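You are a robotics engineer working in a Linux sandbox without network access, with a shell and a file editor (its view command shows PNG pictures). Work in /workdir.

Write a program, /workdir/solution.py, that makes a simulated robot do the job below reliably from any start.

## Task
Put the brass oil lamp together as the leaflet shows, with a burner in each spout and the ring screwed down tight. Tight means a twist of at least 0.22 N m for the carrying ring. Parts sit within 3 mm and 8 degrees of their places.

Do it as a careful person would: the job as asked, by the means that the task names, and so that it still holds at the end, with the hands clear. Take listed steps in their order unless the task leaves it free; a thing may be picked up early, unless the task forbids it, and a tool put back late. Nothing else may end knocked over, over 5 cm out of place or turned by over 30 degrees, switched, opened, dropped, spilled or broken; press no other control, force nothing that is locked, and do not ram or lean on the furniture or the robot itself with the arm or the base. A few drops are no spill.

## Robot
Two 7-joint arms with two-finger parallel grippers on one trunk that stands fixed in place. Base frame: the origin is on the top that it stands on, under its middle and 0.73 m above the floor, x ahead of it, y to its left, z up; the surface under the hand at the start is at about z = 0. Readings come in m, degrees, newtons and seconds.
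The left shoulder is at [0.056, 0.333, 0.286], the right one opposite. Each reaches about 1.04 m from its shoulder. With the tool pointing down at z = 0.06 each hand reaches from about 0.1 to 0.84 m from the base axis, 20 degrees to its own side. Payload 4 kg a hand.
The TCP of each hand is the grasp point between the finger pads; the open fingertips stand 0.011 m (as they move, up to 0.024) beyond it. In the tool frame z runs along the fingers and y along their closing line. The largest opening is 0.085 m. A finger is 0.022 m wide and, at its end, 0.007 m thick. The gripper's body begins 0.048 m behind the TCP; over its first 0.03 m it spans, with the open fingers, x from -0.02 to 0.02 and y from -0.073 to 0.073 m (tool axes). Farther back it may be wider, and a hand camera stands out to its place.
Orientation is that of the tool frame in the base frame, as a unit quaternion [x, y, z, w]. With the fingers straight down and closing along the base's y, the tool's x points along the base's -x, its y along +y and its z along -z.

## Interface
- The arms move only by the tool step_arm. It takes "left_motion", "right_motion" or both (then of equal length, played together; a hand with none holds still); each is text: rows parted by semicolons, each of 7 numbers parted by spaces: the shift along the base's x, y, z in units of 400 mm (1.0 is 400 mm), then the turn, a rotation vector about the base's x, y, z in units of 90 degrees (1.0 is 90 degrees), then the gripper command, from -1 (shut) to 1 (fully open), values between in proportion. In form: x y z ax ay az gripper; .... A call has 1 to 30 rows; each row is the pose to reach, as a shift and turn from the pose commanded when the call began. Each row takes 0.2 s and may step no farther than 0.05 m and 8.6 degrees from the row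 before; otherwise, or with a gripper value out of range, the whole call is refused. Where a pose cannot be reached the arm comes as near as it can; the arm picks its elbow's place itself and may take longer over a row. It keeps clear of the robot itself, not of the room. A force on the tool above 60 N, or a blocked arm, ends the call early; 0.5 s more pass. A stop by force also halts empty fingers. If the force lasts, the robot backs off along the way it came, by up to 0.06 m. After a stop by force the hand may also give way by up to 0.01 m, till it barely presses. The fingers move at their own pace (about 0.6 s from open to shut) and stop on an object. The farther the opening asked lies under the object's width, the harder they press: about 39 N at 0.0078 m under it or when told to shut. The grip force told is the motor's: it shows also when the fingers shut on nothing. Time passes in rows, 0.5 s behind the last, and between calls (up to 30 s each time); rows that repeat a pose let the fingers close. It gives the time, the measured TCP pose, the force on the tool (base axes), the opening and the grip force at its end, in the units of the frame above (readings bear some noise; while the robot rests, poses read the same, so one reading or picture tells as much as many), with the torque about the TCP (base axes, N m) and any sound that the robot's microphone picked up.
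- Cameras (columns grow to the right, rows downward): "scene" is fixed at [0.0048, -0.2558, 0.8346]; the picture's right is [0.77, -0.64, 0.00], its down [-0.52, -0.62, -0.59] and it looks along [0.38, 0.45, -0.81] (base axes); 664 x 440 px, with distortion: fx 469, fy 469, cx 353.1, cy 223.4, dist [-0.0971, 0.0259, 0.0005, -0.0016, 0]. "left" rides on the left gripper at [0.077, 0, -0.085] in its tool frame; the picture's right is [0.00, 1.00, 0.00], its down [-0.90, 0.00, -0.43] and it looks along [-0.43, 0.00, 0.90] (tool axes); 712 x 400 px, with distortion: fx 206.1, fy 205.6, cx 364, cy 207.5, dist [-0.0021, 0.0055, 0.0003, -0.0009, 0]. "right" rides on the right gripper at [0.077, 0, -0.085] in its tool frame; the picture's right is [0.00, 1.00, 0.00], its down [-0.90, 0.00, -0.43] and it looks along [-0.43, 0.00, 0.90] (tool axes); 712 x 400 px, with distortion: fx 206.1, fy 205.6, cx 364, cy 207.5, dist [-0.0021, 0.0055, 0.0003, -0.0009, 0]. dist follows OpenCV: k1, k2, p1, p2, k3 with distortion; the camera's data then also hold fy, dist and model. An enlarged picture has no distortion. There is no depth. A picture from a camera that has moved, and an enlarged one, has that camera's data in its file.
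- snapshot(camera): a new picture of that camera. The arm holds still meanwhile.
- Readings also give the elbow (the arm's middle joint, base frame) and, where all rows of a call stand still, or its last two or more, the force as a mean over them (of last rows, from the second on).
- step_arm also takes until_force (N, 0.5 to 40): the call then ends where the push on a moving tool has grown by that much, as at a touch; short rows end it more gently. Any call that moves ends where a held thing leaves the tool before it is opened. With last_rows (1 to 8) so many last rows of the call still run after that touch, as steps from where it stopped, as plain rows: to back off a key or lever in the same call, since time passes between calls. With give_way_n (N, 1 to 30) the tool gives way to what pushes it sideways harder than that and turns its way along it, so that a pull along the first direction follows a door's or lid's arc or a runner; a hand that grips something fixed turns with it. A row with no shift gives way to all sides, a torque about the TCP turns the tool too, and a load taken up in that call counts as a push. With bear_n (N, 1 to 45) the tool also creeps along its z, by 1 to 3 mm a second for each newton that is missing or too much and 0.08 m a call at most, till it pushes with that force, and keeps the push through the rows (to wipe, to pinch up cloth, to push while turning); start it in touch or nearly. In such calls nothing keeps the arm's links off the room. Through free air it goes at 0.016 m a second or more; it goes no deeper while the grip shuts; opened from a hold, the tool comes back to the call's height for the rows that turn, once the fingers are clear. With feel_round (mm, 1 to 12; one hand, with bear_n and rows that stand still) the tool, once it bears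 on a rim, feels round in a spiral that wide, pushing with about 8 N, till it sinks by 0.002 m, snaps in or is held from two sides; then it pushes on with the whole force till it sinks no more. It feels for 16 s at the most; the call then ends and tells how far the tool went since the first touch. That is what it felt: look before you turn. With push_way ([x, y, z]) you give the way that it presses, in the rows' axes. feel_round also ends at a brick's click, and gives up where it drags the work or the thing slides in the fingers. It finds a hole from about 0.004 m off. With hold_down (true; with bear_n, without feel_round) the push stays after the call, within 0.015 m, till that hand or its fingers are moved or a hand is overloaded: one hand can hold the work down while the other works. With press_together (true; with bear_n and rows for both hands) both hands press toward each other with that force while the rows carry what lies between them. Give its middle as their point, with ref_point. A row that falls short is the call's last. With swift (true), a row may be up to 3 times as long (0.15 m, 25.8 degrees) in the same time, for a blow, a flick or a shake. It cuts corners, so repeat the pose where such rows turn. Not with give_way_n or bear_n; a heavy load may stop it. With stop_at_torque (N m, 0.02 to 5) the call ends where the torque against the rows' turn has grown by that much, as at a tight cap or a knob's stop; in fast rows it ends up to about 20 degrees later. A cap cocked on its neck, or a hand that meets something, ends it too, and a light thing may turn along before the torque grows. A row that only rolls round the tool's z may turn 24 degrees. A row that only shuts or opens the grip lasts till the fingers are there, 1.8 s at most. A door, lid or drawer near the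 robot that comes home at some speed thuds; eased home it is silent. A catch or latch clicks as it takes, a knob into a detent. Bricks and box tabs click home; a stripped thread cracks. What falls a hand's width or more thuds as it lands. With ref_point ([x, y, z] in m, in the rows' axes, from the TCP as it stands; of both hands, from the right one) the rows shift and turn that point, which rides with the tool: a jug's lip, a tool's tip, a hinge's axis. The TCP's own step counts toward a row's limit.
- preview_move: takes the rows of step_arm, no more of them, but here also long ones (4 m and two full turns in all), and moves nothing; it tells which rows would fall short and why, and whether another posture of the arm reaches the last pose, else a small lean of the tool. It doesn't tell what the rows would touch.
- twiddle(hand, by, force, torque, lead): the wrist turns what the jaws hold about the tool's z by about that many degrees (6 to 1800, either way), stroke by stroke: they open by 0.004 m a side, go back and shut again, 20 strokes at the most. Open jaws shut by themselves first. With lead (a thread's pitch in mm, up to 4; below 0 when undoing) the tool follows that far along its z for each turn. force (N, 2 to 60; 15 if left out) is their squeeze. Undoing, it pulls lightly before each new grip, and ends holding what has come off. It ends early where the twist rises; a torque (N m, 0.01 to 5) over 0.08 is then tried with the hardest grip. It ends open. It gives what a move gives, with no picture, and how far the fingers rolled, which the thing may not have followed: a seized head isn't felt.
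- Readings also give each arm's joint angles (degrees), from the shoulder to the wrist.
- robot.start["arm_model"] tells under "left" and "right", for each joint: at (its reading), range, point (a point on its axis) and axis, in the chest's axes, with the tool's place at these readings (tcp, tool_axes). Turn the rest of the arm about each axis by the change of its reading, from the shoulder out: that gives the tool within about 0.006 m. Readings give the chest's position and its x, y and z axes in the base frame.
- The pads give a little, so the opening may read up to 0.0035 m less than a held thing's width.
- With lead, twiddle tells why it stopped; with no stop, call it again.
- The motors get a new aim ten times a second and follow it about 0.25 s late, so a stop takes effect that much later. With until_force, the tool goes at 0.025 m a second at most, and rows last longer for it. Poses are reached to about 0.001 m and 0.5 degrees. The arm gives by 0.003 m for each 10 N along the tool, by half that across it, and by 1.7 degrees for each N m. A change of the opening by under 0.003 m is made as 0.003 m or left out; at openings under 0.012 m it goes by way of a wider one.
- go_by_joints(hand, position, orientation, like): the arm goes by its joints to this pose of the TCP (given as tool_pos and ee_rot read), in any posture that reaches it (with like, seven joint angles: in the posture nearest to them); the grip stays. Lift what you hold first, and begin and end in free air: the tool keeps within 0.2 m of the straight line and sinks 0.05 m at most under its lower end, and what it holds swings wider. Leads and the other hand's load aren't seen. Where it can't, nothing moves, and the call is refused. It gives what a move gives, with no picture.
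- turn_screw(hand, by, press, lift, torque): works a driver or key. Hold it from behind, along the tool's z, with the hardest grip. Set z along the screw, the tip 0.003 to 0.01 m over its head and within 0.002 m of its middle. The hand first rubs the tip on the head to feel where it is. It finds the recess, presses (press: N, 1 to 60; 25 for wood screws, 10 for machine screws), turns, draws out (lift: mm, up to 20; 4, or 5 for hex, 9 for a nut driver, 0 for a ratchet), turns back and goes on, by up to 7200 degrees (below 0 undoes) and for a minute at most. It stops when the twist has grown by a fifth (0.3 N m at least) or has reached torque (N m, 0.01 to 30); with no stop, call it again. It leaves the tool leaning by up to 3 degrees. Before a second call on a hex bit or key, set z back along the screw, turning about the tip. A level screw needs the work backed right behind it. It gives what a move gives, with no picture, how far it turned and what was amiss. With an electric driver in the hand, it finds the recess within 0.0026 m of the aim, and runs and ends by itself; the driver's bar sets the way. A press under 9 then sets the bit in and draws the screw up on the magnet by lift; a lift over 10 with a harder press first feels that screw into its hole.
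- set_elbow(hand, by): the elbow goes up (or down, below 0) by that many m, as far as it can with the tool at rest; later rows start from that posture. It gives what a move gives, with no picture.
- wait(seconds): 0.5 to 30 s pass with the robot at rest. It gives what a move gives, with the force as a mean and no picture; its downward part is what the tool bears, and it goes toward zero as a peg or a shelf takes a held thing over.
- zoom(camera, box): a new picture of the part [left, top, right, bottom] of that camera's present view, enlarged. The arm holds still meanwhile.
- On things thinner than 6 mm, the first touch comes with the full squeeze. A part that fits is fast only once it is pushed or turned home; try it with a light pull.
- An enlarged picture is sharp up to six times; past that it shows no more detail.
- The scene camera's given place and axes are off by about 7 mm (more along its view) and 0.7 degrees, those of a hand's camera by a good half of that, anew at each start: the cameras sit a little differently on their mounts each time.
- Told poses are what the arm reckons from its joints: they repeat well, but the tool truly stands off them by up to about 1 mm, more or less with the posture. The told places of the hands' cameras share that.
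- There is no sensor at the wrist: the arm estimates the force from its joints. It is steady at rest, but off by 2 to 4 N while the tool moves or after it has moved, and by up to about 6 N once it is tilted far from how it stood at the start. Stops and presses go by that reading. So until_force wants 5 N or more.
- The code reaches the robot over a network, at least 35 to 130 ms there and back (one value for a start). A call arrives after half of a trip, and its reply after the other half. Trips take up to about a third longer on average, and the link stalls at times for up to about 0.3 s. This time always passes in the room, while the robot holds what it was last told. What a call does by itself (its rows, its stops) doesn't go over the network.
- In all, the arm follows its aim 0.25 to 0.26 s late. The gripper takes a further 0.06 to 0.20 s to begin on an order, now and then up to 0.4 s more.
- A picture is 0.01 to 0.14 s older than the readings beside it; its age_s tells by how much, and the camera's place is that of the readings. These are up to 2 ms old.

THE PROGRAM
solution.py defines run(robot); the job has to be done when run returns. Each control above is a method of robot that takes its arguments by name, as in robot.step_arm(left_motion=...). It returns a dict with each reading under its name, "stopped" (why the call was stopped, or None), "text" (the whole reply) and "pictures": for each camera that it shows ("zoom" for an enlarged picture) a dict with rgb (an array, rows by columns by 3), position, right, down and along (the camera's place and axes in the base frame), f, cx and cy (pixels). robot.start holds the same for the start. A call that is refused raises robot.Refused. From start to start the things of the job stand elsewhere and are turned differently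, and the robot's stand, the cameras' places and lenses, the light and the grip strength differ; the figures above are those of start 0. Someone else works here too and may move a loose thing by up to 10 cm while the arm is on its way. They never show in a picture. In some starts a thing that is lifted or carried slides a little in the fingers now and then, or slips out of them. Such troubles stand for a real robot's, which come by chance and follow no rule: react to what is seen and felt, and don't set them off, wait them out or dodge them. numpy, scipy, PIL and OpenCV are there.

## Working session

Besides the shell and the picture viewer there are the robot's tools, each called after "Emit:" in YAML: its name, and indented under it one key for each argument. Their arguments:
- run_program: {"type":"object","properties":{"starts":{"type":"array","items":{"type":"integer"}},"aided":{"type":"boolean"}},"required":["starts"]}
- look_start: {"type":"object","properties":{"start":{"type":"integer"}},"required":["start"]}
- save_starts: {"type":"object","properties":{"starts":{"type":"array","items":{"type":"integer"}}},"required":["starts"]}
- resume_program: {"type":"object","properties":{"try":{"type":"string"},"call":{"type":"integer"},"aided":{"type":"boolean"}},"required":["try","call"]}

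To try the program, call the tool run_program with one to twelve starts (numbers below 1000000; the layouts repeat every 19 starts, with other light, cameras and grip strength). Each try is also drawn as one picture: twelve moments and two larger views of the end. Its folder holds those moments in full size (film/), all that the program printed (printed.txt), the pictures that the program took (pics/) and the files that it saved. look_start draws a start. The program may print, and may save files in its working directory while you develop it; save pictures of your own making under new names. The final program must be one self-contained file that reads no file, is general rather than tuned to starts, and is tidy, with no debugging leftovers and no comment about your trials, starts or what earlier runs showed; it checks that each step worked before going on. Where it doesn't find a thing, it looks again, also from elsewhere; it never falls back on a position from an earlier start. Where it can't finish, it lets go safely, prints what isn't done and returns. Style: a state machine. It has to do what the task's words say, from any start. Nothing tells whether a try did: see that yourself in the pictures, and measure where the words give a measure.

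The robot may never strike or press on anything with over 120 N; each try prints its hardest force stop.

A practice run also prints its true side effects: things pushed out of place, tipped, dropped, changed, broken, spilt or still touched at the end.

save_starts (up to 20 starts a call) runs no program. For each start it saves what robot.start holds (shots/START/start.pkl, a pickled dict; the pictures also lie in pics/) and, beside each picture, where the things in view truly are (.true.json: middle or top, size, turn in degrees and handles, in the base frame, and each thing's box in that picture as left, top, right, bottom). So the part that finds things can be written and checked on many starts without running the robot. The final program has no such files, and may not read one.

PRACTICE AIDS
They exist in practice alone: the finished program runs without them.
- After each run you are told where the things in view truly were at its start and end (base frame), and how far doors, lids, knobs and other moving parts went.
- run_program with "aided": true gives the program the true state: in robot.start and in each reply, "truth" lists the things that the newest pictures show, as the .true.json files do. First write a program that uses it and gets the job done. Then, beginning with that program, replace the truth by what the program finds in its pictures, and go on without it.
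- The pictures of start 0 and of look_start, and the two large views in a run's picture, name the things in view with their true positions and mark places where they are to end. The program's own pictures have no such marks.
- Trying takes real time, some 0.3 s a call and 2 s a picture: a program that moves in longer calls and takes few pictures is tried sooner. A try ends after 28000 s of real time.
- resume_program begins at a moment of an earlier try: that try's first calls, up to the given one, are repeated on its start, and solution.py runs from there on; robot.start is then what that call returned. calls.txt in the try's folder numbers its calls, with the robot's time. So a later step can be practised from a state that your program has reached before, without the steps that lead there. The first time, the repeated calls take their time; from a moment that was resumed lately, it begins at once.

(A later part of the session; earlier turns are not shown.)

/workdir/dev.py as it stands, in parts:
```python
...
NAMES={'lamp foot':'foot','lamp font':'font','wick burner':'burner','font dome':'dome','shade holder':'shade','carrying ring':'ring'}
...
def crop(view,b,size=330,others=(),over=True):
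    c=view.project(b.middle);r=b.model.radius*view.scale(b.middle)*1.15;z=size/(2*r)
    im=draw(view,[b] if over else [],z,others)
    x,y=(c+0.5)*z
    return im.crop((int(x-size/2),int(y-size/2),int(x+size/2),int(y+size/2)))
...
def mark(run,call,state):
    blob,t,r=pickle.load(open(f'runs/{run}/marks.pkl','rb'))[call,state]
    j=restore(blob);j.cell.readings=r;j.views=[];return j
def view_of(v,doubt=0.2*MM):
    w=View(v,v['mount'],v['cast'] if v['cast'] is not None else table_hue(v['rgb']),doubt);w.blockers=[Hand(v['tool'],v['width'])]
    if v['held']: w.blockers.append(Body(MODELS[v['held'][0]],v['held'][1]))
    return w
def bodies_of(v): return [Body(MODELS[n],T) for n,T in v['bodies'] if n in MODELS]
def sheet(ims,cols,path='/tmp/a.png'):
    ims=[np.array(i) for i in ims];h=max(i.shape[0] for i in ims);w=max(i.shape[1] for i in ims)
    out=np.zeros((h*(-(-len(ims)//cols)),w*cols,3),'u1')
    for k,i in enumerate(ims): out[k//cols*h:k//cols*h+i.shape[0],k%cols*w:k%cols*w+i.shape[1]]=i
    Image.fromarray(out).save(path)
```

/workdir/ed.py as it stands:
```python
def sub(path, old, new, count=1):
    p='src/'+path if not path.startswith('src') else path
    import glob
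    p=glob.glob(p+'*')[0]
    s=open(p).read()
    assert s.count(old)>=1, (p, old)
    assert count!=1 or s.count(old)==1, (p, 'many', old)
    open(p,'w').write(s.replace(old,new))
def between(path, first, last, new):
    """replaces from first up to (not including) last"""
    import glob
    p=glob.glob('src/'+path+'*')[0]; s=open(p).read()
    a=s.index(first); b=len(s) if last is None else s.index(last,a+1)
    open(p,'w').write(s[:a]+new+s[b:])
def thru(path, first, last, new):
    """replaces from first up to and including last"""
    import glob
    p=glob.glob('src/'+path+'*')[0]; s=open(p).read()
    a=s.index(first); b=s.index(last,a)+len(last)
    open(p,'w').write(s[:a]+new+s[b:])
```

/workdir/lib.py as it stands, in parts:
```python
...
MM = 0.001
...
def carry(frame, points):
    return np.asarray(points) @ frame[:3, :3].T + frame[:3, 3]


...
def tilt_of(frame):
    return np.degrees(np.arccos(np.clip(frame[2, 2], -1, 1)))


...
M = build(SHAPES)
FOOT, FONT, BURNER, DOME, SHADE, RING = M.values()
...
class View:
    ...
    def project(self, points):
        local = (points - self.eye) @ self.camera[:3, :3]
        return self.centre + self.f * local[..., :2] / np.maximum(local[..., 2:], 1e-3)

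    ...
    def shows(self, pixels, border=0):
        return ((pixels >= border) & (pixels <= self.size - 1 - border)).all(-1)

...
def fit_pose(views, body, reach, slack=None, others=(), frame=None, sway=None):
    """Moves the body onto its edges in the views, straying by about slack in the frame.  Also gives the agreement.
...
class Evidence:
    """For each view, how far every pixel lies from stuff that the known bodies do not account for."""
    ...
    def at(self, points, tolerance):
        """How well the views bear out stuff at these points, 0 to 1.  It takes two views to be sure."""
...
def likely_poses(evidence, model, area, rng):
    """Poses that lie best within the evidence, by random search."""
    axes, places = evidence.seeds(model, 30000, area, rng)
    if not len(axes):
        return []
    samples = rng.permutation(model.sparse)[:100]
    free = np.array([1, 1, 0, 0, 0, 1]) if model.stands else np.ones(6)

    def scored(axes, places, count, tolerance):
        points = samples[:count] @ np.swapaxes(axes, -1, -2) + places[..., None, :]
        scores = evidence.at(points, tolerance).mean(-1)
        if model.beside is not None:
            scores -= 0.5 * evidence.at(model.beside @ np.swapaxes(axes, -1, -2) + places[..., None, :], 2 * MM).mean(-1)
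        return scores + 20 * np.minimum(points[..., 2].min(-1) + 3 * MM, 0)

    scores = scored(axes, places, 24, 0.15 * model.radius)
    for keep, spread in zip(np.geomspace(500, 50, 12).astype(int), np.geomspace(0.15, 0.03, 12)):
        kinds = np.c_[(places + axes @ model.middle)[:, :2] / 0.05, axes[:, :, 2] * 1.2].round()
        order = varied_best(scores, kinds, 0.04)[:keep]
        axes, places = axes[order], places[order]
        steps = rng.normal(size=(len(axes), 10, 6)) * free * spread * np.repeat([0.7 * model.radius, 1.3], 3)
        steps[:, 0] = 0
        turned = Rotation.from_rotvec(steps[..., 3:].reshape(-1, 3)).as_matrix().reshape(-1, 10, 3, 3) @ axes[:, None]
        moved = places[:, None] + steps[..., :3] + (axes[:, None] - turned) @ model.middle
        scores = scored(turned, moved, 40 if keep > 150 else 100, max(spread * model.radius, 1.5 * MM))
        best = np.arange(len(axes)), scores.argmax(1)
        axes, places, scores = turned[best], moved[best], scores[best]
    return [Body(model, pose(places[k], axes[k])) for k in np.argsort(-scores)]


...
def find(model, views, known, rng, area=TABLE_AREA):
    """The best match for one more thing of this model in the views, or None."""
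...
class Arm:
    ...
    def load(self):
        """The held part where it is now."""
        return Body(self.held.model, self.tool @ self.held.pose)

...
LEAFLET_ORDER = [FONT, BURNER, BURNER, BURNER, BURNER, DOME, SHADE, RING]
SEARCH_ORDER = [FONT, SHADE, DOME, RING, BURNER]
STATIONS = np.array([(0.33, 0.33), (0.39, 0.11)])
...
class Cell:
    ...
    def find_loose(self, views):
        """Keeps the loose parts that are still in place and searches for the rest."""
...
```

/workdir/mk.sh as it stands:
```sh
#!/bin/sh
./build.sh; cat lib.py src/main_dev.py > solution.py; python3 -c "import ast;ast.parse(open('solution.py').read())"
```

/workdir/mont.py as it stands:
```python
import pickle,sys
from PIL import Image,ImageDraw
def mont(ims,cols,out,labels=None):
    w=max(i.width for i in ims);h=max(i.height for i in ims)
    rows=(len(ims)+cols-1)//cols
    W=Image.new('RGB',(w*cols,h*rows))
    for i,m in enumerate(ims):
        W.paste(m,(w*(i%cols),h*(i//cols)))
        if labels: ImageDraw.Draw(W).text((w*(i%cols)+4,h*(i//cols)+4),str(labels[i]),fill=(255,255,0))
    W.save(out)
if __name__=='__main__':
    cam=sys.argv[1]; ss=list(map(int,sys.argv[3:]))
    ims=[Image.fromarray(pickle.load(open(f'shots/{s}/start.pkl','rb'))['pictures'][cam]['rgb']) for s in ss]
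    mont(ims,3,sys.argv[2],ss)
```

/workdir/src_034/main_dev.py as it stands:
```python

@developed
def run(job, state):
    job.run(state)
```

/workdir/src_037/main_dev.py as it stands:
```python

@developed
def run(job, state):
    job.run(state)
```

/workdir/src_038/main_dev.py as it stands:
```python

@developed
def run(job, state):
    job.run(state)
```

```bash
cd /workdir; export PYTHONPATH=$PYTHONPATH:/workdir; grep -H "found.*None" runs/03[478]*/log.txt | awk '$2<300' | cut -c1-110; grep "found" runs/038_start23/log.txt | head -14; cat > /tmp/s23.py <<'E'
from dev import *
import lib,time
run='038_start23'
V=load(run);P=[v for v in V if v['name']=='SURVEY' and v['rgb'].shape[1]>1000][:4]
j=mark(run,*[k for k in pickle.load(open(f'runs/{run}/marks.pkl','rb')) if k[1]=='CHOOSE'][0])
views=[]
for v in P:
    v=dict(v,mount=j.cell.arms[v['hand']].mount);views.append(view_of(v,1.2*MM))
known=[j.cell.furniture[0],j.cell.foot]+[b for b in j.cell.loose if b.model is FONT]
for seed in range(8):
    t=time.time();lib.DEBUG=seed<2
    b=find(SHADE,views,known,np.random.default_rng(seed));print(seed,b and (b.middle*1e3,tilt_of(b.pose)),'%.1f'%(time.time()-t))
    if b: good=b
sheet([crop(w,good,400,known) for w in views if w.shows(w.project(good.middle))],4)
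E
python /tmp/s23.py
```

```text
runs/038_start23/log.txt:  86.3   97  52 found shade holder None None
  86.3   80  52 found font [248.6  384.49  36.23] 0
  86.3   97  52 found shade holder None None
  86.3   98  52 found dome [419.87 309.83  35.34] 0
  86.3  100  52 found ring [ 285.49 -178.23   23.59] 97
  86.3  106  52 found burner [ 416.49 -221.34   18.16] 146
  86.3  108  52 found burner [289.81 -58.32  23.43] 3
  86.3  109  52 found burner [105.5  -75.52  17.26] 1
  86.3  111  52 found burner [204.11 -22.28  17.5 ] 1
 234.6  282 131 found shade holder [ 417.05 -232.06   19.99] 66
 234.6  282 131 found burner [ 318.88 -256.5    16.78] 1
 538.0  592 310 found burner [103.13 -99.94   6.02] 36
 626.5  673 366 found burner [  64.75 -179.62    9.14] 88
 857.4  900 484    refused: it found no way there; nothing moved
1017.2 1085 571 found ring [ 414.65 -279.35    7.59] 98
    shade holder [430.52 281.57  63.24] 123 0.28 0.62
    shade holder [415.85 306.87  75.53] 87 0.29 0.60
    shade holder [426.57 286.6   72.25] 116 0.21 0.59
    shade holder [422.16 306.95  76.38] 87 0.30 0.61
    shade holder [423.13 279.93  64.63] 124 0.26 0.64
    shade holder [422.99 286.11  72.53] 115 0.25 0.60
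    shade holder [417.   315.54  70.33] 93 0.28 0.60
    shade holder [415.83 308.65  76.77] 90 0.28 0.60
    shade holder [428.02 287.22  72.18] 116 0.23 0.59
    shade holder [429.22 284.03  70.61] 116 0.21 0.61
    shade holder [424.46 280.47  68.12] 121 0.24 0.63
    shade holder [422.26 281.9   69.11] 121 0.25 0.62
    shade holder [422.33 303.51  76.77] 84 0.33 0.60
    shade holder [421.38 286.48  70.23] 115 0.24 0.61
    shade holder [431.02 280.26  66.54] 123 0.27 0.60
    shade holder [425.09 276.1   63.19] 128 0.25 0.63
    shade holder [423.51 305.33  72.57] 86 0.28 0.61
    shade holder [426.39 311.29  60.47] 91 0.29 0.65
    shade holder [418.48 315.95  67.67] 92 0.30 0.62
    shade holder [413.43 313.59  68.62] 92 0.28 0.61
0 None 5.2
    shade holder [422.86 313.37  50.92] 88 0.28 0.68
    shade holder [417.45 317.6   50.76] 90 0.30 0.65
    shade holder [416.8  315.64  64.18] 92 0.26 0.63
    shade holder [424.96 280.97  67.93] 122 0.24 0.63
    shade holder [427.97 282.48  69.05] 121 0.26 0.62
    shade holder [422.96 307.09  68.46] 87 0.29 0.63
    shade holder [420.76 281.52  68.03] 109 0.22 0.61
    shade holder [414.86 304.54  76.22] 87 0.29 0.59
    shade holder [422.17 280.98  68.12] 121 0.29 0.63
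    shade holder [419.26 284.23  65.62] 116 0.23 0.63
    shade holder [424.73 285.28  71.23] 116 0.21 0.61
    shade holder [417.62 306.67  75.36] 86 0.29 0.61
    shade holder [422.41 308.22  66.38] 86 0.30 0.64
    shade holder [419.86 280.4   67.27] 122 0.25 0.63
    shade holder [424.54 283.18  71.26] 117 0.24 0.61
    shade holder [423.52 307.84  76.49] 88 0.30 0.61
    shade holder [425.81 281.21  67.28] 122 0.27 0.63
    shade holder [424.16 296.99  62.35] 79 0.21 0.63
    shade holder [425.47 300.38  66.75] 85 0.25 0.62
    shade holder [416.49 288.68  69.69] 112 0.25 0.60
1 None 5.1
2 None 4.9
3 None 5.2
4 None 5.2
5 None 5.4
6 None 4.9
7 None 5.0Traceback (most recent call last):
  File "/tmp/s23.py", line 14, in <module>
    sheet([crop(w,good,400,known) for w in views if w.shows(w.project(good.middle))],4)
                                                                      ^^^^
NameError: name 'good' is not defined
```

```bash
cd /workdir; export PYTHONPATH=$PYTHONPATH:/workdir; cat > /tmp/s23.py <<'E'
from dev import *
import lib,time
run='038_start23'
V=load(run);P=[v for v in V if v['name']=='SURVEY' and v['rgb'].shape[1]>1000][:4]
j=mark(run,*[k for k in pickle.load(open(f'runs/{run}/marks.pkl','rb')) if k[1]=='CHOOSE'][0])
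good=[b for b in bodies_of([v for v in V if v['time']>300][0]) if b.model is SHADE][0]
views=[]
for v in P:
    v=dict(v,mount=j.cell.arms[v['hand']].mount);views.append(view_of(v,1.2*MM))
known=[j.cell.furniture[0],j.cell.foot]+[b for b in j.cell.loose if b.model is FONT]
E=Evidence(views,'brass',known);pts=carry(good.pose,SHADE.sparse)
print(E.at(pts,2*MM).mean(),fit_pose(views,good,3*MM,others=known)[1],[w.shows(w.project(pts)).mean() for w in views],[w.eye for w in views])
ims=[]
for w in views:
    ims.append(cv2.resize(w.rgb.astype('u1'),(700,388)))
for w in views:
    if w.shows(w.project(good.middle)):
        ims.append(crop(w,good,380,known));w.rgb=np.repeat(w.masks['brass'][...,None],3,2)*255;ims.append(crop(w,good,380,known))
sheet(ims,2)
E
python /tmp/s23.py
```

```text
0.5428393711098601 0.7338582677165354 [np.float64(0.07150715071507151), np.float64(1.0), np.float64(1.0), np.float64(1.0)] [array([0.41, 0.33, 0.51]), array([0.47, 0.11, 0.51]), array([ 0.41, -0.33,  0.51]), array([ 0.47, -0.11,  0.51])]
```

View /tmp/a.png

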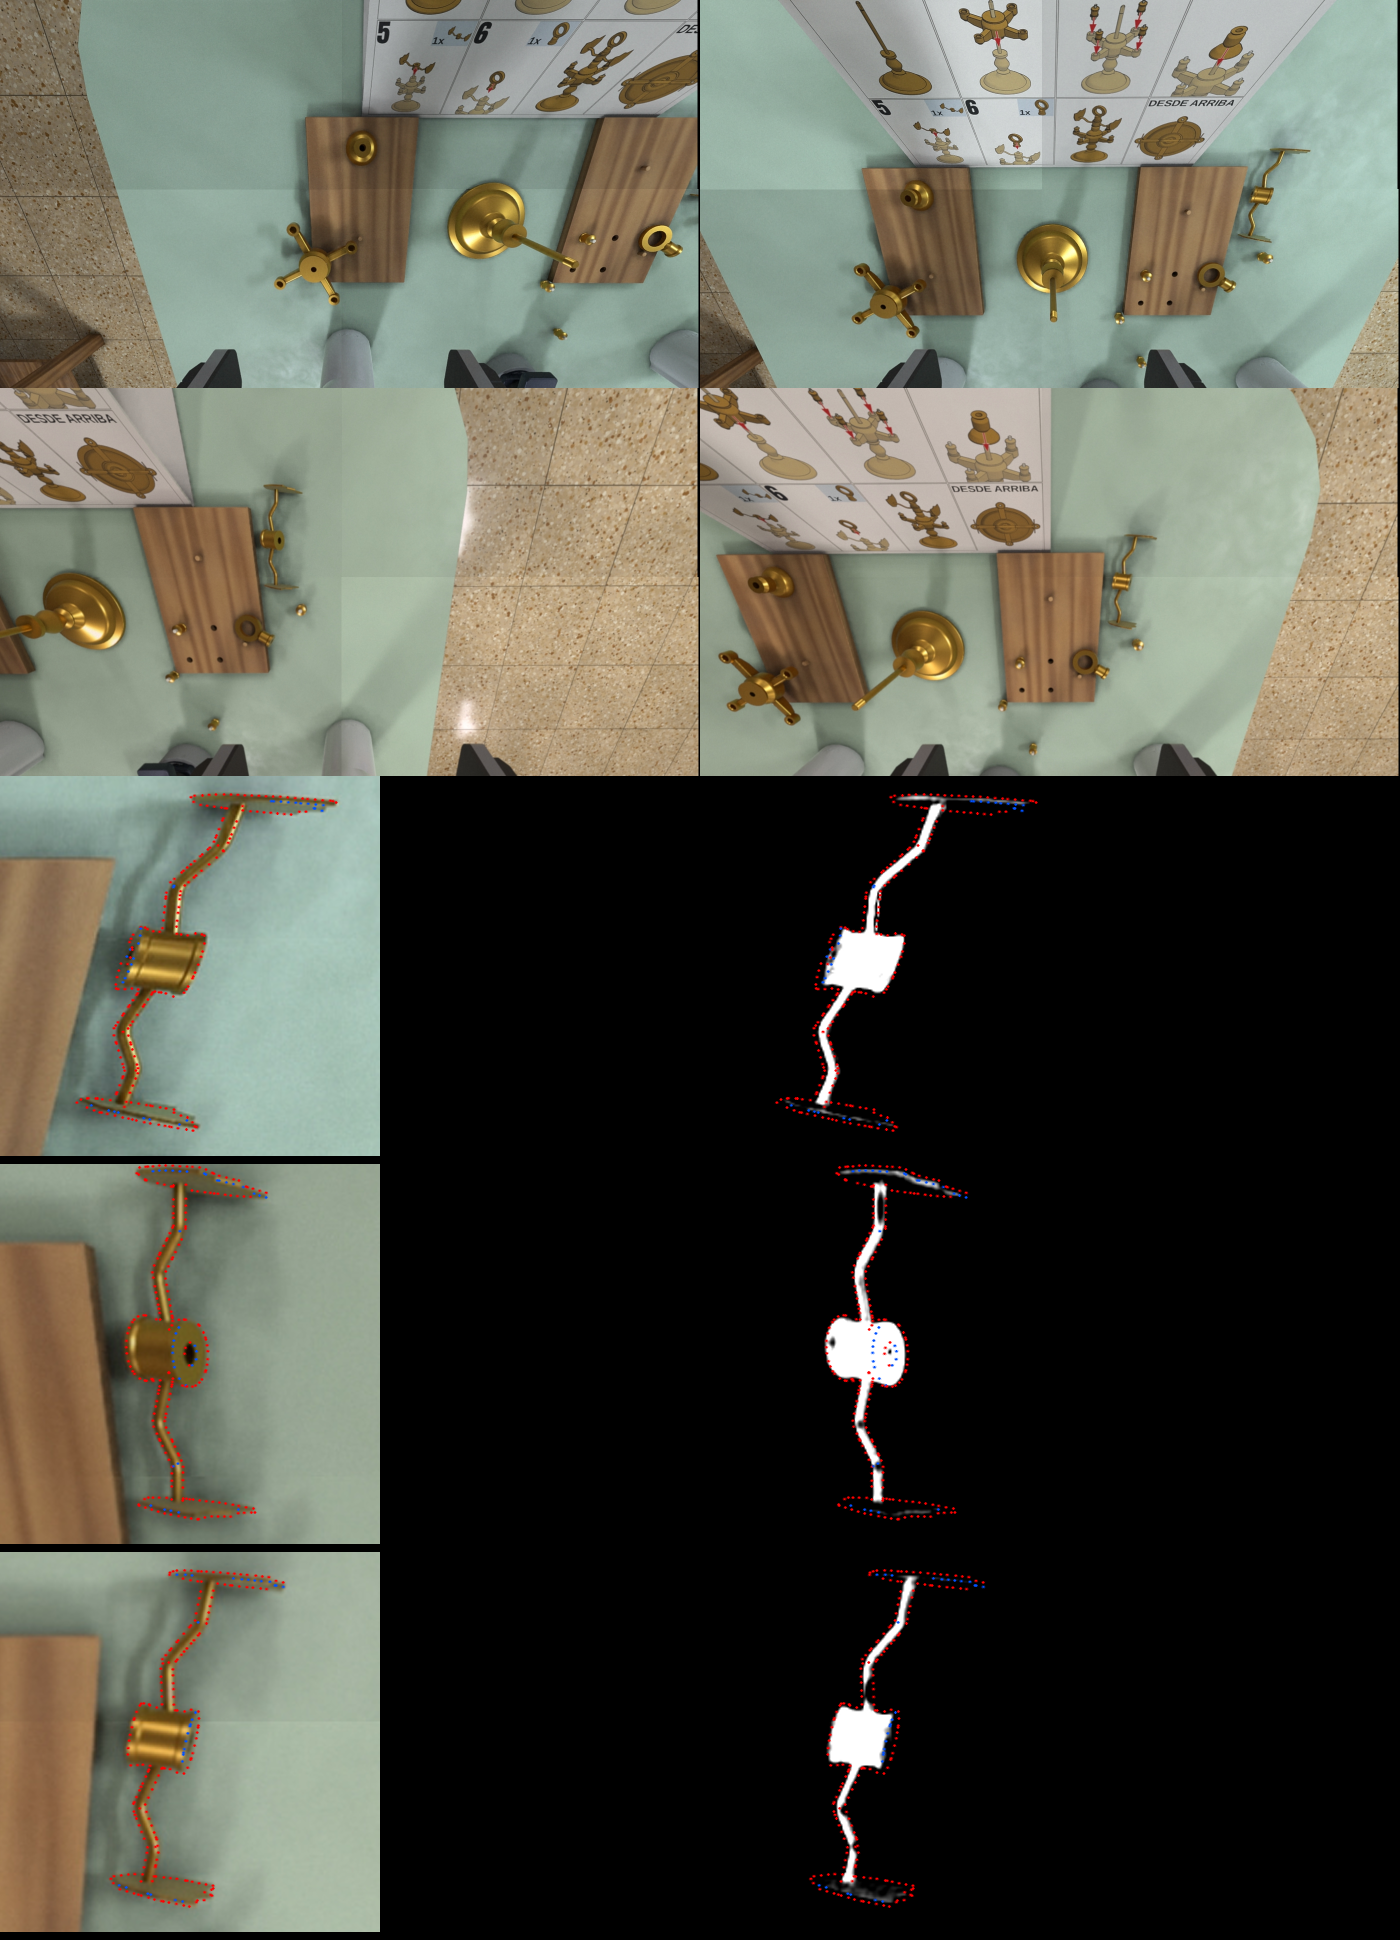

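```bash
cd /workdir; sed -n 95,283p src/m1_geometry.py
```

```text
class Solid:
    """A flat outline (mm, anticlockwise), spun about z or, with half, drawn out along y."""

    def __init__(self, outline, half=None, frame=None, seen=True):
        self.outline = np.array(outline, float) * MM
        self.half = None if half is None else half * MM
        self.frame = np.eye(4) if frame is None else frame
        self.back = inverse(self.frame)
        self.seen = seen
        low, high = self.outline.min(0), self.outline.max(0)
        if half is None:
            self.box = np.array([[-high[0], -high[0], low[1]], [high[0], high[0], high[1]]])
        else:
            self.box = np.array([[low[0], -self.half, low[1]], [high[0], self.half, high[1]]])
        self.cell = max(0.15 * MM, np.sqrt(np.prod(high - low) / 3e5))
        self.corner = low - 2 * self.cell
        self.table = self._tabulate(np.ceil((high - low) / self.cell).astype(int) + 5)

    def _sides(self):
        sides = zip(self.outline, np.roll(self.outline, -1, 0))
        return [(a, b) for a, b in sides if self.half is not None or a[0] > 0 or b[0] > 0]

    def _tabulate(self, shape):
        grid = self.corner + np.moveaxis(np.indices(shape), 0, -1) * self.cell
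        if self.half is None:
            grid[..., 0] = np.abs(grid[..., 0])
        nearest, inside = np.full(shape, np.inf), np.zeros(shape, bool)
        for a, b in self._sides():
            along = np.clip((grid - a) @ (b - a) / ((b - a) @ (b - a)), 0, 1)
            nearest = np.minimum(nearest, np.linalg.norm(grid - a - along[..., None] * (b - a), axis=-1))
            if a[1] != b[1]:
                crossing = a[0] + (grid[..., 1] - a[1]) * (b[0] - a[0]) / (b[1] - a[1])
                inside ^= ((a[1] > grid[..., 1]) != (b[1] > grid[..., 1])) & (grid[..., 0] < crossing)
        return np.where(inside, -nearest, nearest)

    def own_distance(self, points):
        """Signed distance of points given in the solid's own frame."""
        x, y, z = points[..., 0], points[..., 1], points[..., 2]
        u = ((np.hypot(x, y) if self.half is None else x) - self.corner[0]) / self.cell
        v = (z - self.corner[1]) / self.cell
        i = np.clip(u, 0, self.table.shape[0] - 1)
        j = np.clip(v, 0, self.table.shape[1] - 1)
        flat = self.table[(i + 0.5).astype(int), (j + 0.5).astype(int)]
        flat = np.where(flat > 0, np.hypot(flat, np.hypot(u - i, v - j) * self.cell), flat)
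        if self.half is None:
            return flat
        side = np.abs(y) - self.half
        return np.where((flat > 0) & (side > 0), np.hypot(flat, side), np.maximum(flat, side))

    def distance(self, points):
        return self.own_distance(carry(self.back, points))

    def hides(self, points, eye):
        """Which points lie inside or, seen from the eye, behind this solid."""
        points, eye = carry(self.back, points), carry(self.back, eye)
        rays = eye - points
        rays[rays == 0] = 1e-12
        cuts = (self.box[:, None] - points) / rays
        first, last = np.maximum(cuts.min(0).max(1), 0), np.minimum(cuts.max(0).min(1), 1)
        near = np.flatnonzero(first < last)
        steps = first[near, None] + (last - first)[near, None] * np.linspace(0, 1, 32) ** 1.5
        hidden = np.zeros(len(points), bool)
        walked = points[near, None] + steps[..., None] * rays[near, None]
        hidden[near] = (self.own_distance(walked) < -0.25 * MM).any(1)
        return hidden

    def pieces(self):
        """Sets of points whose convex hulls make up the solid."""
        if self.half is not None:
            return [carry(self.frame, [(x, y, z) for x, z in self.outline for y in (-self.half, self.half)])]
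        angles = np.linspace(0, 2 * np.pi, 24, endpoint=False)
        return [carry(self.frame, [(r * np.cos(a), r * np.sin(a), z) for r, z in side for a in angles])
                for side in self._sides()]

    def skin(self, gap):
        """Points all over the surface."""
        points = self.edges(gap)[:, 0]
        if self.half is None:
            return points
        lines = [np.linspace(low, high, int((high - low) / gap) + 2) for low, high in self.box.T]
        grid = np.stack(np.meshgrid(*lines), -1).reshape(-1, 3)
        depth = self.own_distance(grid)
        return np.concatenate([points, carry(self.frame, grid[(depth <= 0.1 * MM) & (depth > -gap / 2)])])

    def edges(self, gap):
        """Samples of all possible edges: point, tangent and the normals of the faces on both sides."""
        ends = np.roll(self.outline, -1, 0)
        normals = unit((ends - self.outline)[:, ::-1] * [1, -1])
        found = []
        for a, b, before, normal in zip(self.outline, ends, np.roll(normals, 1, 0), normals):
            count = max(1, round(np.linalg.norm(b - a) / gap))
            line = a + (np.arange(count)[:, None] + 0.5) / count * (b - a)
            make = self._spun_edges if self.half is None else self._drawn_edges
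            found += make(a, line, unit(b - a), before, normal, gap)
        found = np.concatenate([np.stack(np.broadcast_arrays(*f), -2).reshape(-1, 4, 3) for f in found])
        found = found @ self.frame[:3, :3].T
        found[:, 0] += self.frame[:3, 3]
        return found

    @staticmethod
    def _spun_edges(corner, line, way, before, normal, gap):
        if line[:, 0].max() == 0:
            return []
        count = max(24, round(2 * np.pi * max(corner[0], line[-1, 0]) / gap))
        angles, half = np.arange(count) * 2 * np.pi / count, np.pi / count

        def spin(flat, at):
            r, z = np.moveaxis(np.asarray(flat), -1, 0)[..., None]
            return np.stack(np.broadcast_arrays(r * np.cos(at), r * np.sin(at), z), -1)

        found = [(spin(line, angles), spin(way, angles), spin(normal, angles - half), spin(normal, angles + half))]
        if corner[0] > 0:
            found.append((spin(corner, angles), spin((1, 0), angles + np.pi / 2),
                          spin(before, angles), spin(normal, angles)))
        return found

    def _drawn_edges(self, corner, line, way, before, normal, gap):
        across = np.array([0.0, 1.0, 0.0])
        count = max(1, round(2 * self.half / gap))
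        depths = ((np.arange(count)[:, None] + 0.5) / count * 2 - 1) * self.half
        corner, line, way, before, normal = (np.insert(f, 1, 0, axis=-1) for f in (corner, line, way, before, normal))
        return [(corner + depths * across, across, before, normal)] + [
            (line + side * self.half * across, way, normal, side * across) for side in (-1, 1)]


def block(x, y, z, frame=None, seen=True):
    """Box between the given bounds (mm)."""
    middle = pose((0, (y[0] + y[1]) / 2 * MM, 0))
    return Solid([(x[0], z[0]), (x[1], z[0]), (x[1], z[1]), (x[0], z[1])], abs(y[1] - y[0]) / 2,
                 middle if frame is None else frame @ middle, seen)


def bar(start, end, radius, frame=None, seen=True):
    """Round bar between two points (mm)."""
    way = np.subtract(end, start, dtype=float)
    length = np.linalg.norm(way)
    own = pose(np.multiply(start, MM), least_turn(UP, way))
    return Solid([(0, 0), (radius, 0), (radius, length), (0, length)], None,
                 own if frame is None else frame @ own, seen)


class Model:
    """A rigid thing made of solids.  folds: how often it repeats about its z (0: it is round)."""

    def __init__(self, name, solids, folds=1, gap=0.8 * MM, stuff="brass", stands=False, beside=None):
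        self.name, self.solids, self.folds, self.stuff, self.stands = name, solids, folds, stuff, stands
        self.beside = beside
        edges = np.concatenate([solid.edges(gap) for solid in solids if solid.seen])
        self.edges = edges[self.distance(edges[:, 0]) > -0.3 * MM]
        skin = np.concatenate([solid.skin(2 * gap) for solid in solids if solid.seen])
        skin = skin[self.distance(skin) > -0.3 * MM]
        self.sparse = skin[thinned(skin, 5 * gap)]
        corners = np.concatenate([piece for solid in solids for piece in solid.pieces()])
        self.middle = (corners.min(0) + corners.max(0)) / 2
        self.radius = np.linalg.norm(corners - self.middle, axis=1).max()

    def distance(self, points):
        return np.min([solid.distance(points) for solid in self.solids], axis=0)

    def hides(self, points, eye):
        return np.any([solid.hides(points, eye) for solid in self.solids], axis=0)


def thinned(points, cell):
    """Indices of one point for each cell of a grid."""
    return np.unique(np.floor(points / cell).astype(int), axis=0, return_index=True)[1]


@dataclass(eq=False)
class Body:
    """A model at a pose."""
    model: Model
    pose: np.ndarray

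    @property
    def middle(self):
        return carry(self.pose, self.model.middle)

    @property
    def lowest(self):
        return carry(self.pose, self.model.sparse)[:, 2].min()

    def distance(self, points):
        return self.model.distance(carry(inverse(self.pose), points))

    def hides(self, points, eye):
        back = inverse(self.pose)
        return self.model.hides(carry(back, points), carry(back, eye))
```

```bash
cd /workdir; export PYTHONPATH=$PYTHONPATH:/workdir; cat > /tmp/e.py <<'E'
from ed import *
sub('m1','''    def distance(self, points):
        return np.min([solid.distance(points) for solid in self.solids], axis=0)
''','''    def samples(self, count, rng):
        """Random points of the surface, about as many from each solid."""
        owners = np.argmin([solid.distance(self.sparse) for solid in self.solids], axis=0)
        weights = np.bincount(owners)[owners] ** -EVEN
        return rng.choice(self.sparse, count, p=weights / weights.sum())

    def distance(self, points):
        return np.min([solid.distance(points) for solid in self.solids], axis=0)
''')
sub('m1','class Model:','EVEN = 1.0\n\n\nclass Model:')
sub('m3','samples = rng.permutation(model.sparse)[:100]','samples = model.samples(100, rng)')
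sub('m6','SEARCH_ORDER = [FONT, SHADE, DOME, RING, BURNER]','SEARCH_ORDER = [FONT, SHADE, DOME, RING, FONT, SHADE, BURNER]')
E
python /tmp/e.py; ./mk.sh; cat > /tmp/fs.py <<'E'
from dev import *
import lib,time,sys,glob,os
lib.log=lambda *a:None
def first(run):
    V=load(run);P=[v for v in V if v['name']=='SURVEY' and v['rgb'].shape[1]>1000][:4]
    j=mark(run,*[k for k in pickle.load(open(f'runs/{run}/marks.pkl','rb')) if k[1]=='CHOOSE'][0])
    views=[view_of(dict(v,mount=j.cell.arms[v['hand']].mount),1.2*MM) for v in P]
    truth={}
    for v in V:
        if v['time']<100:
            for t in v['truth'] or []:
                if t['name'] in NAMES and 'foot' not in t['name']: truth[(NAMES[t['name']],tuple(np.round(np.array(t['centre'])*50)))]=t
    return j,views,truth
runs=sorted(os.path.basename(d) for d in glob.glob('runs/03[478]_*'))[int(sys.argv[1])::2]
for run in runs:
    j,views,truth=first(run);row=[]
    for even in eval(sys.argv[2]):
        lib.EVEN=even;lib.SEARCH_ORDER=[FONT,SHADE,DOME,RING,BURNER];bad=[];t=time.time()
        for seed in range(2):
            c=j.cell;c.loose=[];c.rng=np.random.default_rng(seed);c.find_loose(views)
            for (k,_),tr in truth.items():
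                d=[(np.linalg.norm(b.middle-tr['centre']),abs(tilt_of(b.pose)-tr['tilt'])) for b in c.loose if b.model is M[k]]
                if not d or min(d)[0]>0.008: bad.append(k+'!')
                elif min(d)[1]>25: bad.append(k+'~')
        row.append('%s %.0fs'%(','.join(bad),(time.time()-t)/2))
    print(run,len(truth),' | '.join(row),flush=True)
E
(OMP_NUM_THREADS=1 python /tmp/fs.py 0 "(0.0,0.6,1.0)" > /tmp/fs0.txt 2>&1 &  OMP_NUM_THREADS=1 python /tmp/fs.py 1 "(0.0,0.6,1.0)" > /tmp/fs1.txt 2>&1; wait); cat /tmp/fs0.txt /tmp/fs1.txt
```

```text
Still running in the background as job /tmp/bash_jobs.1000/41dbd1239c69 (pid 11543).
```

```bash
cat /tmp/bash_jobs.1000/41dbd1239c69/rc 2>/dev/null; cat /tmp/fs0.txt /tmp/fs1.txt; pgrep -af fs.py
```

```text
0
034_start0 8  4s |  4s |  4s
034_start12 8 burner~,burner~ 15s | burner~,burner~ 14s | burner~,burner~ 13s
034_start6 8 burner~,burner~ 4s | burner~,burner~ 4s | burner~,burner~ 4s
034_start8 8 burner~,burner~,burner~,burner~ 10s | burner~,burner~,burner~,burner~ 10s | burner~,burner~,burner~,burner~ 10s
037_start24 8  5s |  6s |  6s
037_start28 8  8s |  8s |  9s
037_start33 8  8s |  7s |  7s
037_start35 8  8s |  7s |  7s
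038_start19 8  13s |  12s |  12s
038_start21 8 burner~,burner~,burner!,burner~,burner~ 11s | burner~,burner~,burner!,burner~,burner~ 11s | burner~,burner~,burner!,burner~,burner~ 12s
038_start23 8 burner!,shade!,burner!,shade! 11s | burner!,shade!,burner!,shade! 11s | burner!,shade! 11s
038_start27 8 burner~,burner~,burner~,burner~ 9s | burner~,burner~,burner~,burner~ 9s | burner~,burner~,burner~,burner~ 10s
034_start10 8  6s |  6s |  6s
034_start4 8  5s |  5s |  5s
034_start7 8 burner~ 7s | burner~ 7s | burner~ 7s
034_start9 8 burner~ 13s |  12s | burner~ 13s
037_start26 8 burner!,burner~ 6s | burner!,burner~ 7s | burner!,burner~ 7s
037_start32 8  12s |  13s |  13s
037_start34 8 burner~,burner!,burner~,burner~ 5s | burner~,burner!,burner~,burner~ 5s | burner~,burner!,burner~,burner~ 6s
037_start37 8 burner~ 10s | burner~ 9s | burner~ 9s
038_start20 8  9s |  9s |  9s
038_start22 8 burner~,burner~,burner~ 9s | burner~,burner~,burner~ 9s | burner~,burner~,burner~ 10s
038_start25 8  9s |  8s |  9s
038_start29 8 burner~ 7s | burner~ 6s | burner~ 6s
```

```bash
cd /workdir; export PYTHONPATH=$PYTHONPATH:/workdir; cat > /tmp/e.py <<'E'
from ed import *
sub('m1','weights = np.bincount(owners)[owners] ** -EVEN','weights = 1 / np.bincount(owners)[owners]')
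sub('m1','EVEN = 1.0\n\n\n','')
E
python /tmp/e.py; ./mk.sh; grep -h "inspect" runs/03[478]*/log.txt | sed 's/np.float64//g; s/[()]//g' | python -c "
import sys,re,collections
D=collections.defaultdict(list)
for l in sys.stdin:
    m=re.search(r'inspect (.*?) \[(.*?)\].* ([\d.]+|None)$',l.strip())
    D[m[1],m[3]!='None' and float(m[3])>30].append(m[2].replace(', ','>').replace('0.','.'))
for k,v in D.items(): print(k,' '.join(sorted(v)))
"
```

```text
('font', False) .9 .92 .93 .93 .93 .94 .94 .94 .94 .94 .95 .95 .95 .95 .96 .96 .96 .97 .97 .97 .97 .97 .97 .98 .99
('burner', False) .29>.86 .32>.86 .34>.81 .35>.86 .37>.79 .37>.86 .39>.88 .45>.94 .4>.88 .66>.81 .74>.77 .75>.81 .76>.79 .77>.77 .77>.78 .77>.79 .77>.79 .77>.8 .78>.75 .78>.78 .78>.8 .78>.83 .79>.79 .79>.79 .79>.81 .81>.82 .82 .82 .82 .82>.86 .83 .83 .83 .84 .84 .84 .84 .84 .84 .84 .84 .84 .84 .85 .85 .85 .85 .85 .85 .85 .85 .85 .85 .86 .86 .86 .86 .86 .87 .87 .87 .87 .88 .88 .88 .88 .88 .89 .89 .8>.79 .8>.79 .8>.79 .8>.8 .8>.81 .8>.81 .8>.81 .8>.81 .9 .9 .9 .9 .9 .91 .91 .91 .91 .91 .91 .91 .91 .92 .92 .93 .93 .93 .94 .97 .98
('burner', True) .31>.43 .33>.36 .34>.93 .35>.89 .41>.92 .41>.96 .4>.89 .51>.97 .52>.97 .84 .86 .89 .9 .91 .91 .91 .91 .92 .93 .93 .95 .95 .95 .95 .95 .96 .97 .97 .98 .98 .98 .99 .99
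('dome', False) .9 .91 .91 .92 .94 .94 .95 .95 .95 .96 .96 .96 .96 .96 .97 .97 .97 .97 .98 .98
('shade holder', False) .86 .86 .87 .87 .87 .88 .88 .88 .88 .89 .89 .89 .89 .9 .91 .92 .93 .93 .94
('ring', True) .39>.95 .73>.93 .75>.76 .81>.81 .81>.83 .84 .89 .9 .9 .91 .91 .91 .94 .94 .94 .94 .95 .96 .96 .96 .96 .96 .96 .96 .96 .97 .97 .97 .97 .97 .97 .97 .97 .97 .98 .98 .98 .98 .98 .99
('ring', False) .01>0 .01>0 .02>0 .0>0 .79>.81 .85 .85 .86 .87 .88 .88 .89 .9 .91 .91 .91 .91 .92 .92 .93 .93 .93 .94 .94 .95 .95 .96 .98
('dome', True) .73>.72 .76>.76 .76>.87 .87 .9 .92 .93 .95 .96
('shade holder', True) .82 .89 .92 .93
```

Emit:
run_program:
  starts: [30,31,36,53,41,42,47,45]
  aided: true

```text
start 30: the program ran to its end; ended at 1075 s after 521 calls; force stops 0; side effects: none; picture: runs/039_start30/film.png
truly, at the start (base frame, m): lamp foot middle [0.404, 0.143, 0.111], turned -20.0 degrees; lamp font middle [0.297, 0.419, 0.039], turned 71.0 degrees; wick burner middle [0.251, 0.021, 0.017], turned 139.0 degrees; wick burner middle [0.185, -0.024, 0.017], turned -45.0 degrees; wick burner middle [0.32, 0.062, 0.008], turned -171.0 degrees; wick burner middle [0.3, -0.201, 0.017], turned 51.0 degrees; font dome middle [0.45, 0.319, 0.036], turned -23.0 degrees; shade holder middle [0.405, -0.035, 0.04], turned 79.0 degrees; carrying ring middle [0.435, -0.171, 0.008], turned -149.0 degrees; lamp leaflet middle [0.606, 0.15, 0.133], turned -90.0 degrees; burner board middle [0.385, -0.06, 0.013], turned -90.0 degrees; pegged board middle [0.385, 0.36, 0.013], turned -90.0 degrees
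truly, at the end (base frame, m): lamp foot middle [0.405, 0.144, 0.111], turned -21.0 degrees; lamp font middle [0.404, 0.144, 0.123], turned -46.0 degrees; wick burner middle [0.452, 0.191, 0.141], turned -178.0 degrees; wick burner middle [0.358, 0.192, 0.141], turned 18.0 degrees; wick burner middle [0.357, 0.098, 0.141], turned 115.0 degrees; wick burner middle [0.451, 0.098, 0.141], turned 25.0 degrees; font dome middle [0.405, 0.144, 0.166], turned -37.0 degrees; shade holder middle [0.406, 0.144, 0.21], turned 45.0 degrees; carrying ring middle [0.405, 0.144, 0.241], turned -19.0 degrees
end t=1074 mounted=8 tight=True troubles=[]

start 31: the program ran to its end; ended at 2206 s after 1020 calls; force stops 0; side effects: none; picture: runs/039_start31/film.png
truly, at the start (base frame, m): lamp foot middle [0.397, 0.125, 0.111], turned 12.0 degrees; lamp font middle [0.337, 0.358, 0.039], turned 108.0 degrees; wick burner middle [0.293, 0.003, 0.008], turned 12.0 degrees; wick burner middle [0.205, -0.174, 0.017], turned 19.0 degrees; wick burner middle [0.34, -0.058, 0.023], turned -90.0 degrees; wick burner middle [0.34, -0.11, 0.023], turned -90.0 degrees; font dome middle [0.47, 0.31, 0.036], turned -90.0 degrees; shade holder middle [0.419, -0.212, 0.029], turned -28.0 degrees; carrying ring middle [0.305, -0.248, 0.008], turned -40.0 degrees; lamp leaflet middle [0.606, 0.1, 0.133], turned -90.0 degrees; pegged board middle [0.385, 0.31, 0.013], turned -90.0 degrees; burner board middle [0.385, -0.11, 0.013], turned -90.0 degrees
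truly, at the end (base frame, m): lamp foot middle [0.397, 0.126, 0.111], turned 12.0 degrees; lamp font middle [0.397, 0.126, 0.123], turned 104.0 degrees; wick burner middle [0.414, 0.062, 0.141], turned -10.0 degrees; wick burner middle [0.461, 0.142, 0.141], turned 68.0 degrees; wick burner middle [0.381, 0.189, 0.141], turned -79.0 degrees; wick burner middle [0.333, 0.11, 0.141], turned -83.0 degrees; font dome middle [0.397, 0.126, 0.166], turned -107.0 degrees; shade holder middle [0.397, 0.126, 0.21], turned -76.0 degrees; carrying ring middle [0.504, 0.117, 0.015], turned -14.0 degrees
end t=2205 mounted=7 tight=False troubles=['choose: the burner is not where it was', 'screw: the fingers did not get round the ring', 'plan: no way to grip the ring', 'plan: no way to grip the ring', 'plan: no way to grip the ring', 'plan: no way to grip the ring', 'plan: no way to grip the ring', 'plan: no way to grip the ring', 'plan: no way to grip the ring', 'plan: no way to grip the ring', 'plan: no way to grip the ring', 'plan: no way to grip the ring', 'plan: no way to grip the ring', 'plan: no way to grip the ring']

start 36: the program ran to its end; ended at 1662 s after 902 calls; force stops 0; side effects: none; picture: runs/039_start36/film.png
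truly, at the start (base frame, m): lamp foot middle [0.392, -0.071, 0.111], turned 17.0 degrees; lamp font middle [0.334, 0.188, 0.039], turned -88.0 degrees; wick burner middle [0.216, -0.193, 0.008], turned 90.0 degrees; wick burner middle [0.198, -0.314, 0.017], turned 152.0 degrees; wick burner middle [0.341, -0.211, 0.023], turned -89.0 degrees; wick burner middle [0.35, -0.363, 0.017], turned -149.0 degrees; font dome middle [0.486, 0.224, 0.036], turned -22.0 degrees; shade holder middle [0.409, -0.365, 0.031], turned 82.0 degrees; carrying ring middle [0.298, -0.367, 0.008], turned -84.0 degrees; lamp leaflet middle [0.604, -0.048, 0.133], turned -89.0 degrees; burner board middle [0.386, -0.262, 0.013], turned -89.0 degrees; pegged board middle [0.378, 0.158, 0.013], turned -89.0 degrees
truly, at the end (base frame, m): lamp foot middle [0.392, -0.071, 0.111], turned 17.0 degrees; lamp font middle [0.393, -0.071, 0.123], turned -67.0 degrees; wick burner middle [0.367, -0.011, 0.141], turned 96.0 degrees; wick burner middle [0.454, -0.046, 0.141], turned 104.0 degrees; wick burner middle [0.418, -0.132, 0.141], turned -80.0 degrees; wick burner middle [0.332, -0.097, 0.141], turned -170.0 degrees; font dome middle [0.393, -0.071, 0.166], turned -78.0 degrees; shade holder middle [0.392, -0.072, 0.21], turned 113.0 degrees; carrying ring middle [0.519, -0.219, 0.032], turned -146.0 degrees
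end t=1662 mounted=7 tight=False troubles=['screw: the fingers did not get round the ring', 'choose: no ring is to be seen', 'choose: no ring is to be seen', 'choose: no ring is to be seen', 'choose: the ring is not where it was', 'choose: the ring is not where it was', 'choose: no ring is to be seen', 'choose: no ring is to be seen', 'choose: no ring is to be seen', 'choose: no ring is to be seen', 'choose: no ring is to be seen', 'choose: no ring is to be seen', 'choose: no ring is to be seen', 'choose: the ring is not where it was']

start 53: the program ran to its end; ended at 1402 s after 738 calls; force stops 0; side effects: none; picture: runs/039_start53/film.png
truly, at the start (base frame, m): lamp foot middle [0.392, -0.122, 0.111], turned 9.0 degrees; lamp font middle [0.301, 0.109, 0.039], turned -160.0 degrees; wick burner middle [0.285, -0.308, 0.023], turned -90.0 degrees; wick burner middle [0.247, -0.383, 0.017], turned -140.0 degrees; wick burner middle [0.371, -0.238, 0.008], turned 177.0 degrees; wick burner middle [0.297, -0.502, 0.017], turned -26.0 degrees; font dome middle [0.447, 0.2, 0.016], turned 36.0 degrees; shade holder middle [0.435, -0.456, 0.031], turned 38.0 degrees; carrying ring middle [0.345, -0.353, 0.024], turned -156.0 degrees; burner board middle [0.385, -0.36, 0.013], turned -90.0 degrees; lamp leaflet middle [0.606, -0.15, 0.133], turned -90.0 degrees; pegged board middle [0.385, 0.06, 0.013], turned -90.0 degrees
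truly, at the end (base frame, m): lamp foot middle [0.393, -0.122, 0.111], turned 9.0 degrees; lamp font middle [0.393, -0.122, 0.123], turned 165.0 degrees; wick burner middle [0.376, -0.186, 0.141], turned -94.0 degrees; wick burner middle [0.41, -0.059, 0.141], turned -16.0 degrees; wick burner middle [0.457, -0.14, 0.141], turned 128.0 degrees; wick burner middle [0.33, -0.105, 0.141], turned 8.0 degrees; font dome middle [0.393, -0.122, 0.166], turned 90.0 degrees; shade holder middle [0.393, -0.122, 0.21], turned 75.0 degrees; carrying ring middle [0.393, -0.122, 0.241], turned 147.0 degrees
end t=1401 mounted=8 tight=True troubles=['pick: the burner is not where it was', 'check: a burner is not on the lamp']

start 41: the program ran to its end; ended at 1158 s after 578 calls; force stops 0; side effects: none; picture: runs/039_start41/film.png
truly, at the start (base frame, m): lamp foot middle [0.337, 0.121, 0.111], turned -79.0 degrees; lamp font middle [0.249, 0.415, 0.025], turned -160.0 degrees; wick burner middle [0.335, -0.001, 0.008], turned -178.0 degrees; wick burner middle [0.171, -0.128, 0.017], turned -118.0 degrees; wick burner middle [0.213, 0.008, 0.008], turned 11.0 degrees; wick burner middle [0.29, -0.11, 0.023], turned -90.0 degrees; font dome middle [0.452, 0.447, 0.016], turned -154.0 degrees; shade holder middle [0.372, -0.147, 0.04], turned 59.0 degrees; carrying ring middle [0.283, -0.203, 0.017], turned -168.0 degrees; lamp leaflet middle [0.556, 0.1, 0.133], turned -90.0 degrees; pegged board middle [0.335, 0.31, 0.013], turned -90.0 degrees; burner board middle [0.335, -0.11, 0.013], turned -90.0 degrees
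truly, at the end (base frame, m): lamp foot middle [0.337, 0.121, 0.111], turned -80.0 degrees; lamp font middle [0.338, 0.122, 0.123], turned -174.0 degrees; wick burner middle [0.404, 0.128, 0.141], turned -52.0 degrees; wick burner middle [0.332, 0.188, 0.141], turned -71.0 degrees; wick burner middle [0.345, 0.056, 0.141], turned -56.0 degrees; wick burner middle [0.272, 0.115, 0.141], turned -83.0 degrees; font dome middle [0.338, 0.122, 0.166], turned -103.0 degrees; shade holder middle [0.337, 0.121, 0.21], turned 96.0 degrees; carrying ring middle [0.337, 0.121, 0.241], turned 174.0 degrees
end t=1158 mounted=8 tight=True troubles=['pick: the burner is not where it was']

start 42: the program ran to its end; ended at 1024 s after 503 calls; force stops 0; side effects: none; picture: runs/039_start42/film.png
truly, at the start (base frame, m): lamp foot middle [0.312, 0.102, 0.111], turned -128.0 degrees; lamp font middle [0.25, 0.383, 0.039], turned 117.0 degrees; wick burner middle [0.204, -0.022, 0.017], turned 11.0 degrees; wick burner middle [0.106, -0.075, 0.017], turned 173.0 degrees; wick burner middle [0.29, -0.058, 0.023], turned -90.0 degrees; wick burner middle [0.319, -0.256, 0.017], turned -53.0 degrees; font dome middle [0.42, 0.31, 0.036], turned -90.0 degrees; shade holder middle [0.417, -0.231, 0.021], turned -6.0 degrees; carrying ring middle [0.285, -0.178, 0.024], turned 151.0 degrees; lamp leaflet middle [0.556, 0.1, 0.133], turned -90.0 degrees; pegged board middle [0.335, 0.31, 0.013], turned -90.0 degrees; burner board middle [0.335, -0.11, 0.013], turned -90.0 degrees
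truly, at the end (base frame, m): lamp foot middle [0.312, 0.103, 0.111], turned -128.0 degrees; lamp font middle [0.312, 0.103, 0.123], turned 0.0 degrees; wick burner middle [0.312, 0.037, 0.141], turned 40.0 degrees; wick burner middle [0.312, 0.168, 0.141], turned -133.0 degrees; wick burner middle [0.247, 0.103, 0.141], turned -50.0 degrees; wick burner middle [0.378, 0.103, 0.141], turned -30.0 degrees; font dome middle [0.312, 0.102, 0.166], turned -102.0 degrees; shade holder middle [0.312, 0.103, 0.21], turned 90.0 degrees; carrying ring middle [0.312, 0.103, 0.241], turned -14.0 degrees
end t=1023 mounted=8 tight=True troubles=[]

start 47: the program ran to its end; ended at 1248 s after 626 calls; force stops 0; side effects: none; picture: runs/039_start47/film.png
truly, at the start (base frame, m): lamp foot middle [0.319, 0.1, 0.111], turned -60.0 degrees; lamp font middle [0.269, 0.377, 0.039], turned 125.0 degrees; wick burner middle [0.231, -0.058, 0.023], turned -90.0 degrees; wick burner middle [0.15, -0.06, 0.017], turned -65.0 degrees; wick burner middle [0.312, 0.018, 0.008], turned -14.0 degrees; wick burner middle [0.322, -0.255, 0.017], turned 173.0 degrees; font dome middle [0.416, 0.31, 0.036], turned -90.0 degrees; shade holder middle [0.418, -0.205, 0.031], turned 38.0 degrees; carrying ring middle [0.374, -0.105, 0.024], turned -151.0 degrees; pegged board middle [0.33, 0.31, 0.013], turned -90.0 degrees; burner board middle [0.331, -0.11, 0.013], turned -90.0 degrees; lamp leaflet middle [0.552, 0.1, 0.133], turned -90.0 degrees
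truly, at the end (base frame, m): lamp foot middle [0.319, 0.1, 0.111], turned -60.0 degrees; lamp font middle [0.319, 0.1, 0.123], turned 96.0 degrees; wick burner middle [0.312, 0.165, 0.141], turned -46.0 degrees; wick burner middle [0.253, 0.093, 0.141], turned -19.0 degrees; wick burner middle [0.384, 0.106, 0.141], turned -6.0 degrees; wick burner middle [0.325, 0.034, 0.141], turned -145.0 degrees; font dome middle [0.32, 0.1, 0.166], turned -110.0 degrees; shade holder middle [0.319, 0.1, 0.21], turned 96.0 degrees; carrying ring middle [0.319, 0.1, 0.241], turned -13.0 degrees
end t=1248 mounted=8 tight=True troubles=['aim: a part slipped out of the left hand', 'aim: a part slipped out of the left hand']

start 45: the program ran to its end; ended at 1100 s after 536 calls; force stops 0; side effects: none; picture: runs/039_start45/film.png
truly, at the start (base frame, m): lamp foot middle [0.36, -0.168, 0.111], turned -168.0 degrees; lamp font middle [0.271, 0.069, 0.039], turned -7.0 degrees; wick burner middle [0.285, -0.308, 0.023], turned -90.0 degrees; wick burner middle [0.136, -0.363, 0.017], turned -3.0 degrees; wick burner middle [0.379, -0.272, 0.017], turned 32.0 degrees; wick burner middle [0.308, -0.497, 0.017], turned 72.0 degrees; font dome middle [0.565, 0.145, 0.016], turned -71.0 degrees; shade holder middle [0.429, -0.432, 0.04], turned 138.0 degrees; carrying ring middle [0.309, -0.375, 0.024], turned -88.0 degrees; lamp leaflet middle [0.606, -0.15, 0.133], turned -90.0 degrees; burner board middle [0.385, -0.36, 0.013], turned -90.0 degrees; pegged board middle [0.385, 0.06, 0.013], turned -90.0 degrees
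truly, at the end (base frame, m): lamp foot middle [0.36, -0.168, 0.111], turned -167.0 degrees; lamp font middle [0.36, -0.168, 0.123], turned -22.0 degrees; wick burner middle [0.299, -0.143, 0.141], turned -119.0 degrees; wick burner middle [0.335, -0.229, 0.141], turned 170.0 degrees; wick burner middle [0.385, -0.107, 0.141], turned 55.0 degrees; wick burner middle [0.421, -0.193, 0.141], turned 107.0 degrees; font dome middle [0.359, -0.168, 0.166], turned 121.0 degrees; shade holder middle [0.359, -0.168, 0.21], turned -112.0 degrees; carrying ring middle [0.36, -0.168, 0.241], turned -46.0 degrees
end t=1100 mounted=8 tight=True troubles=[]
```

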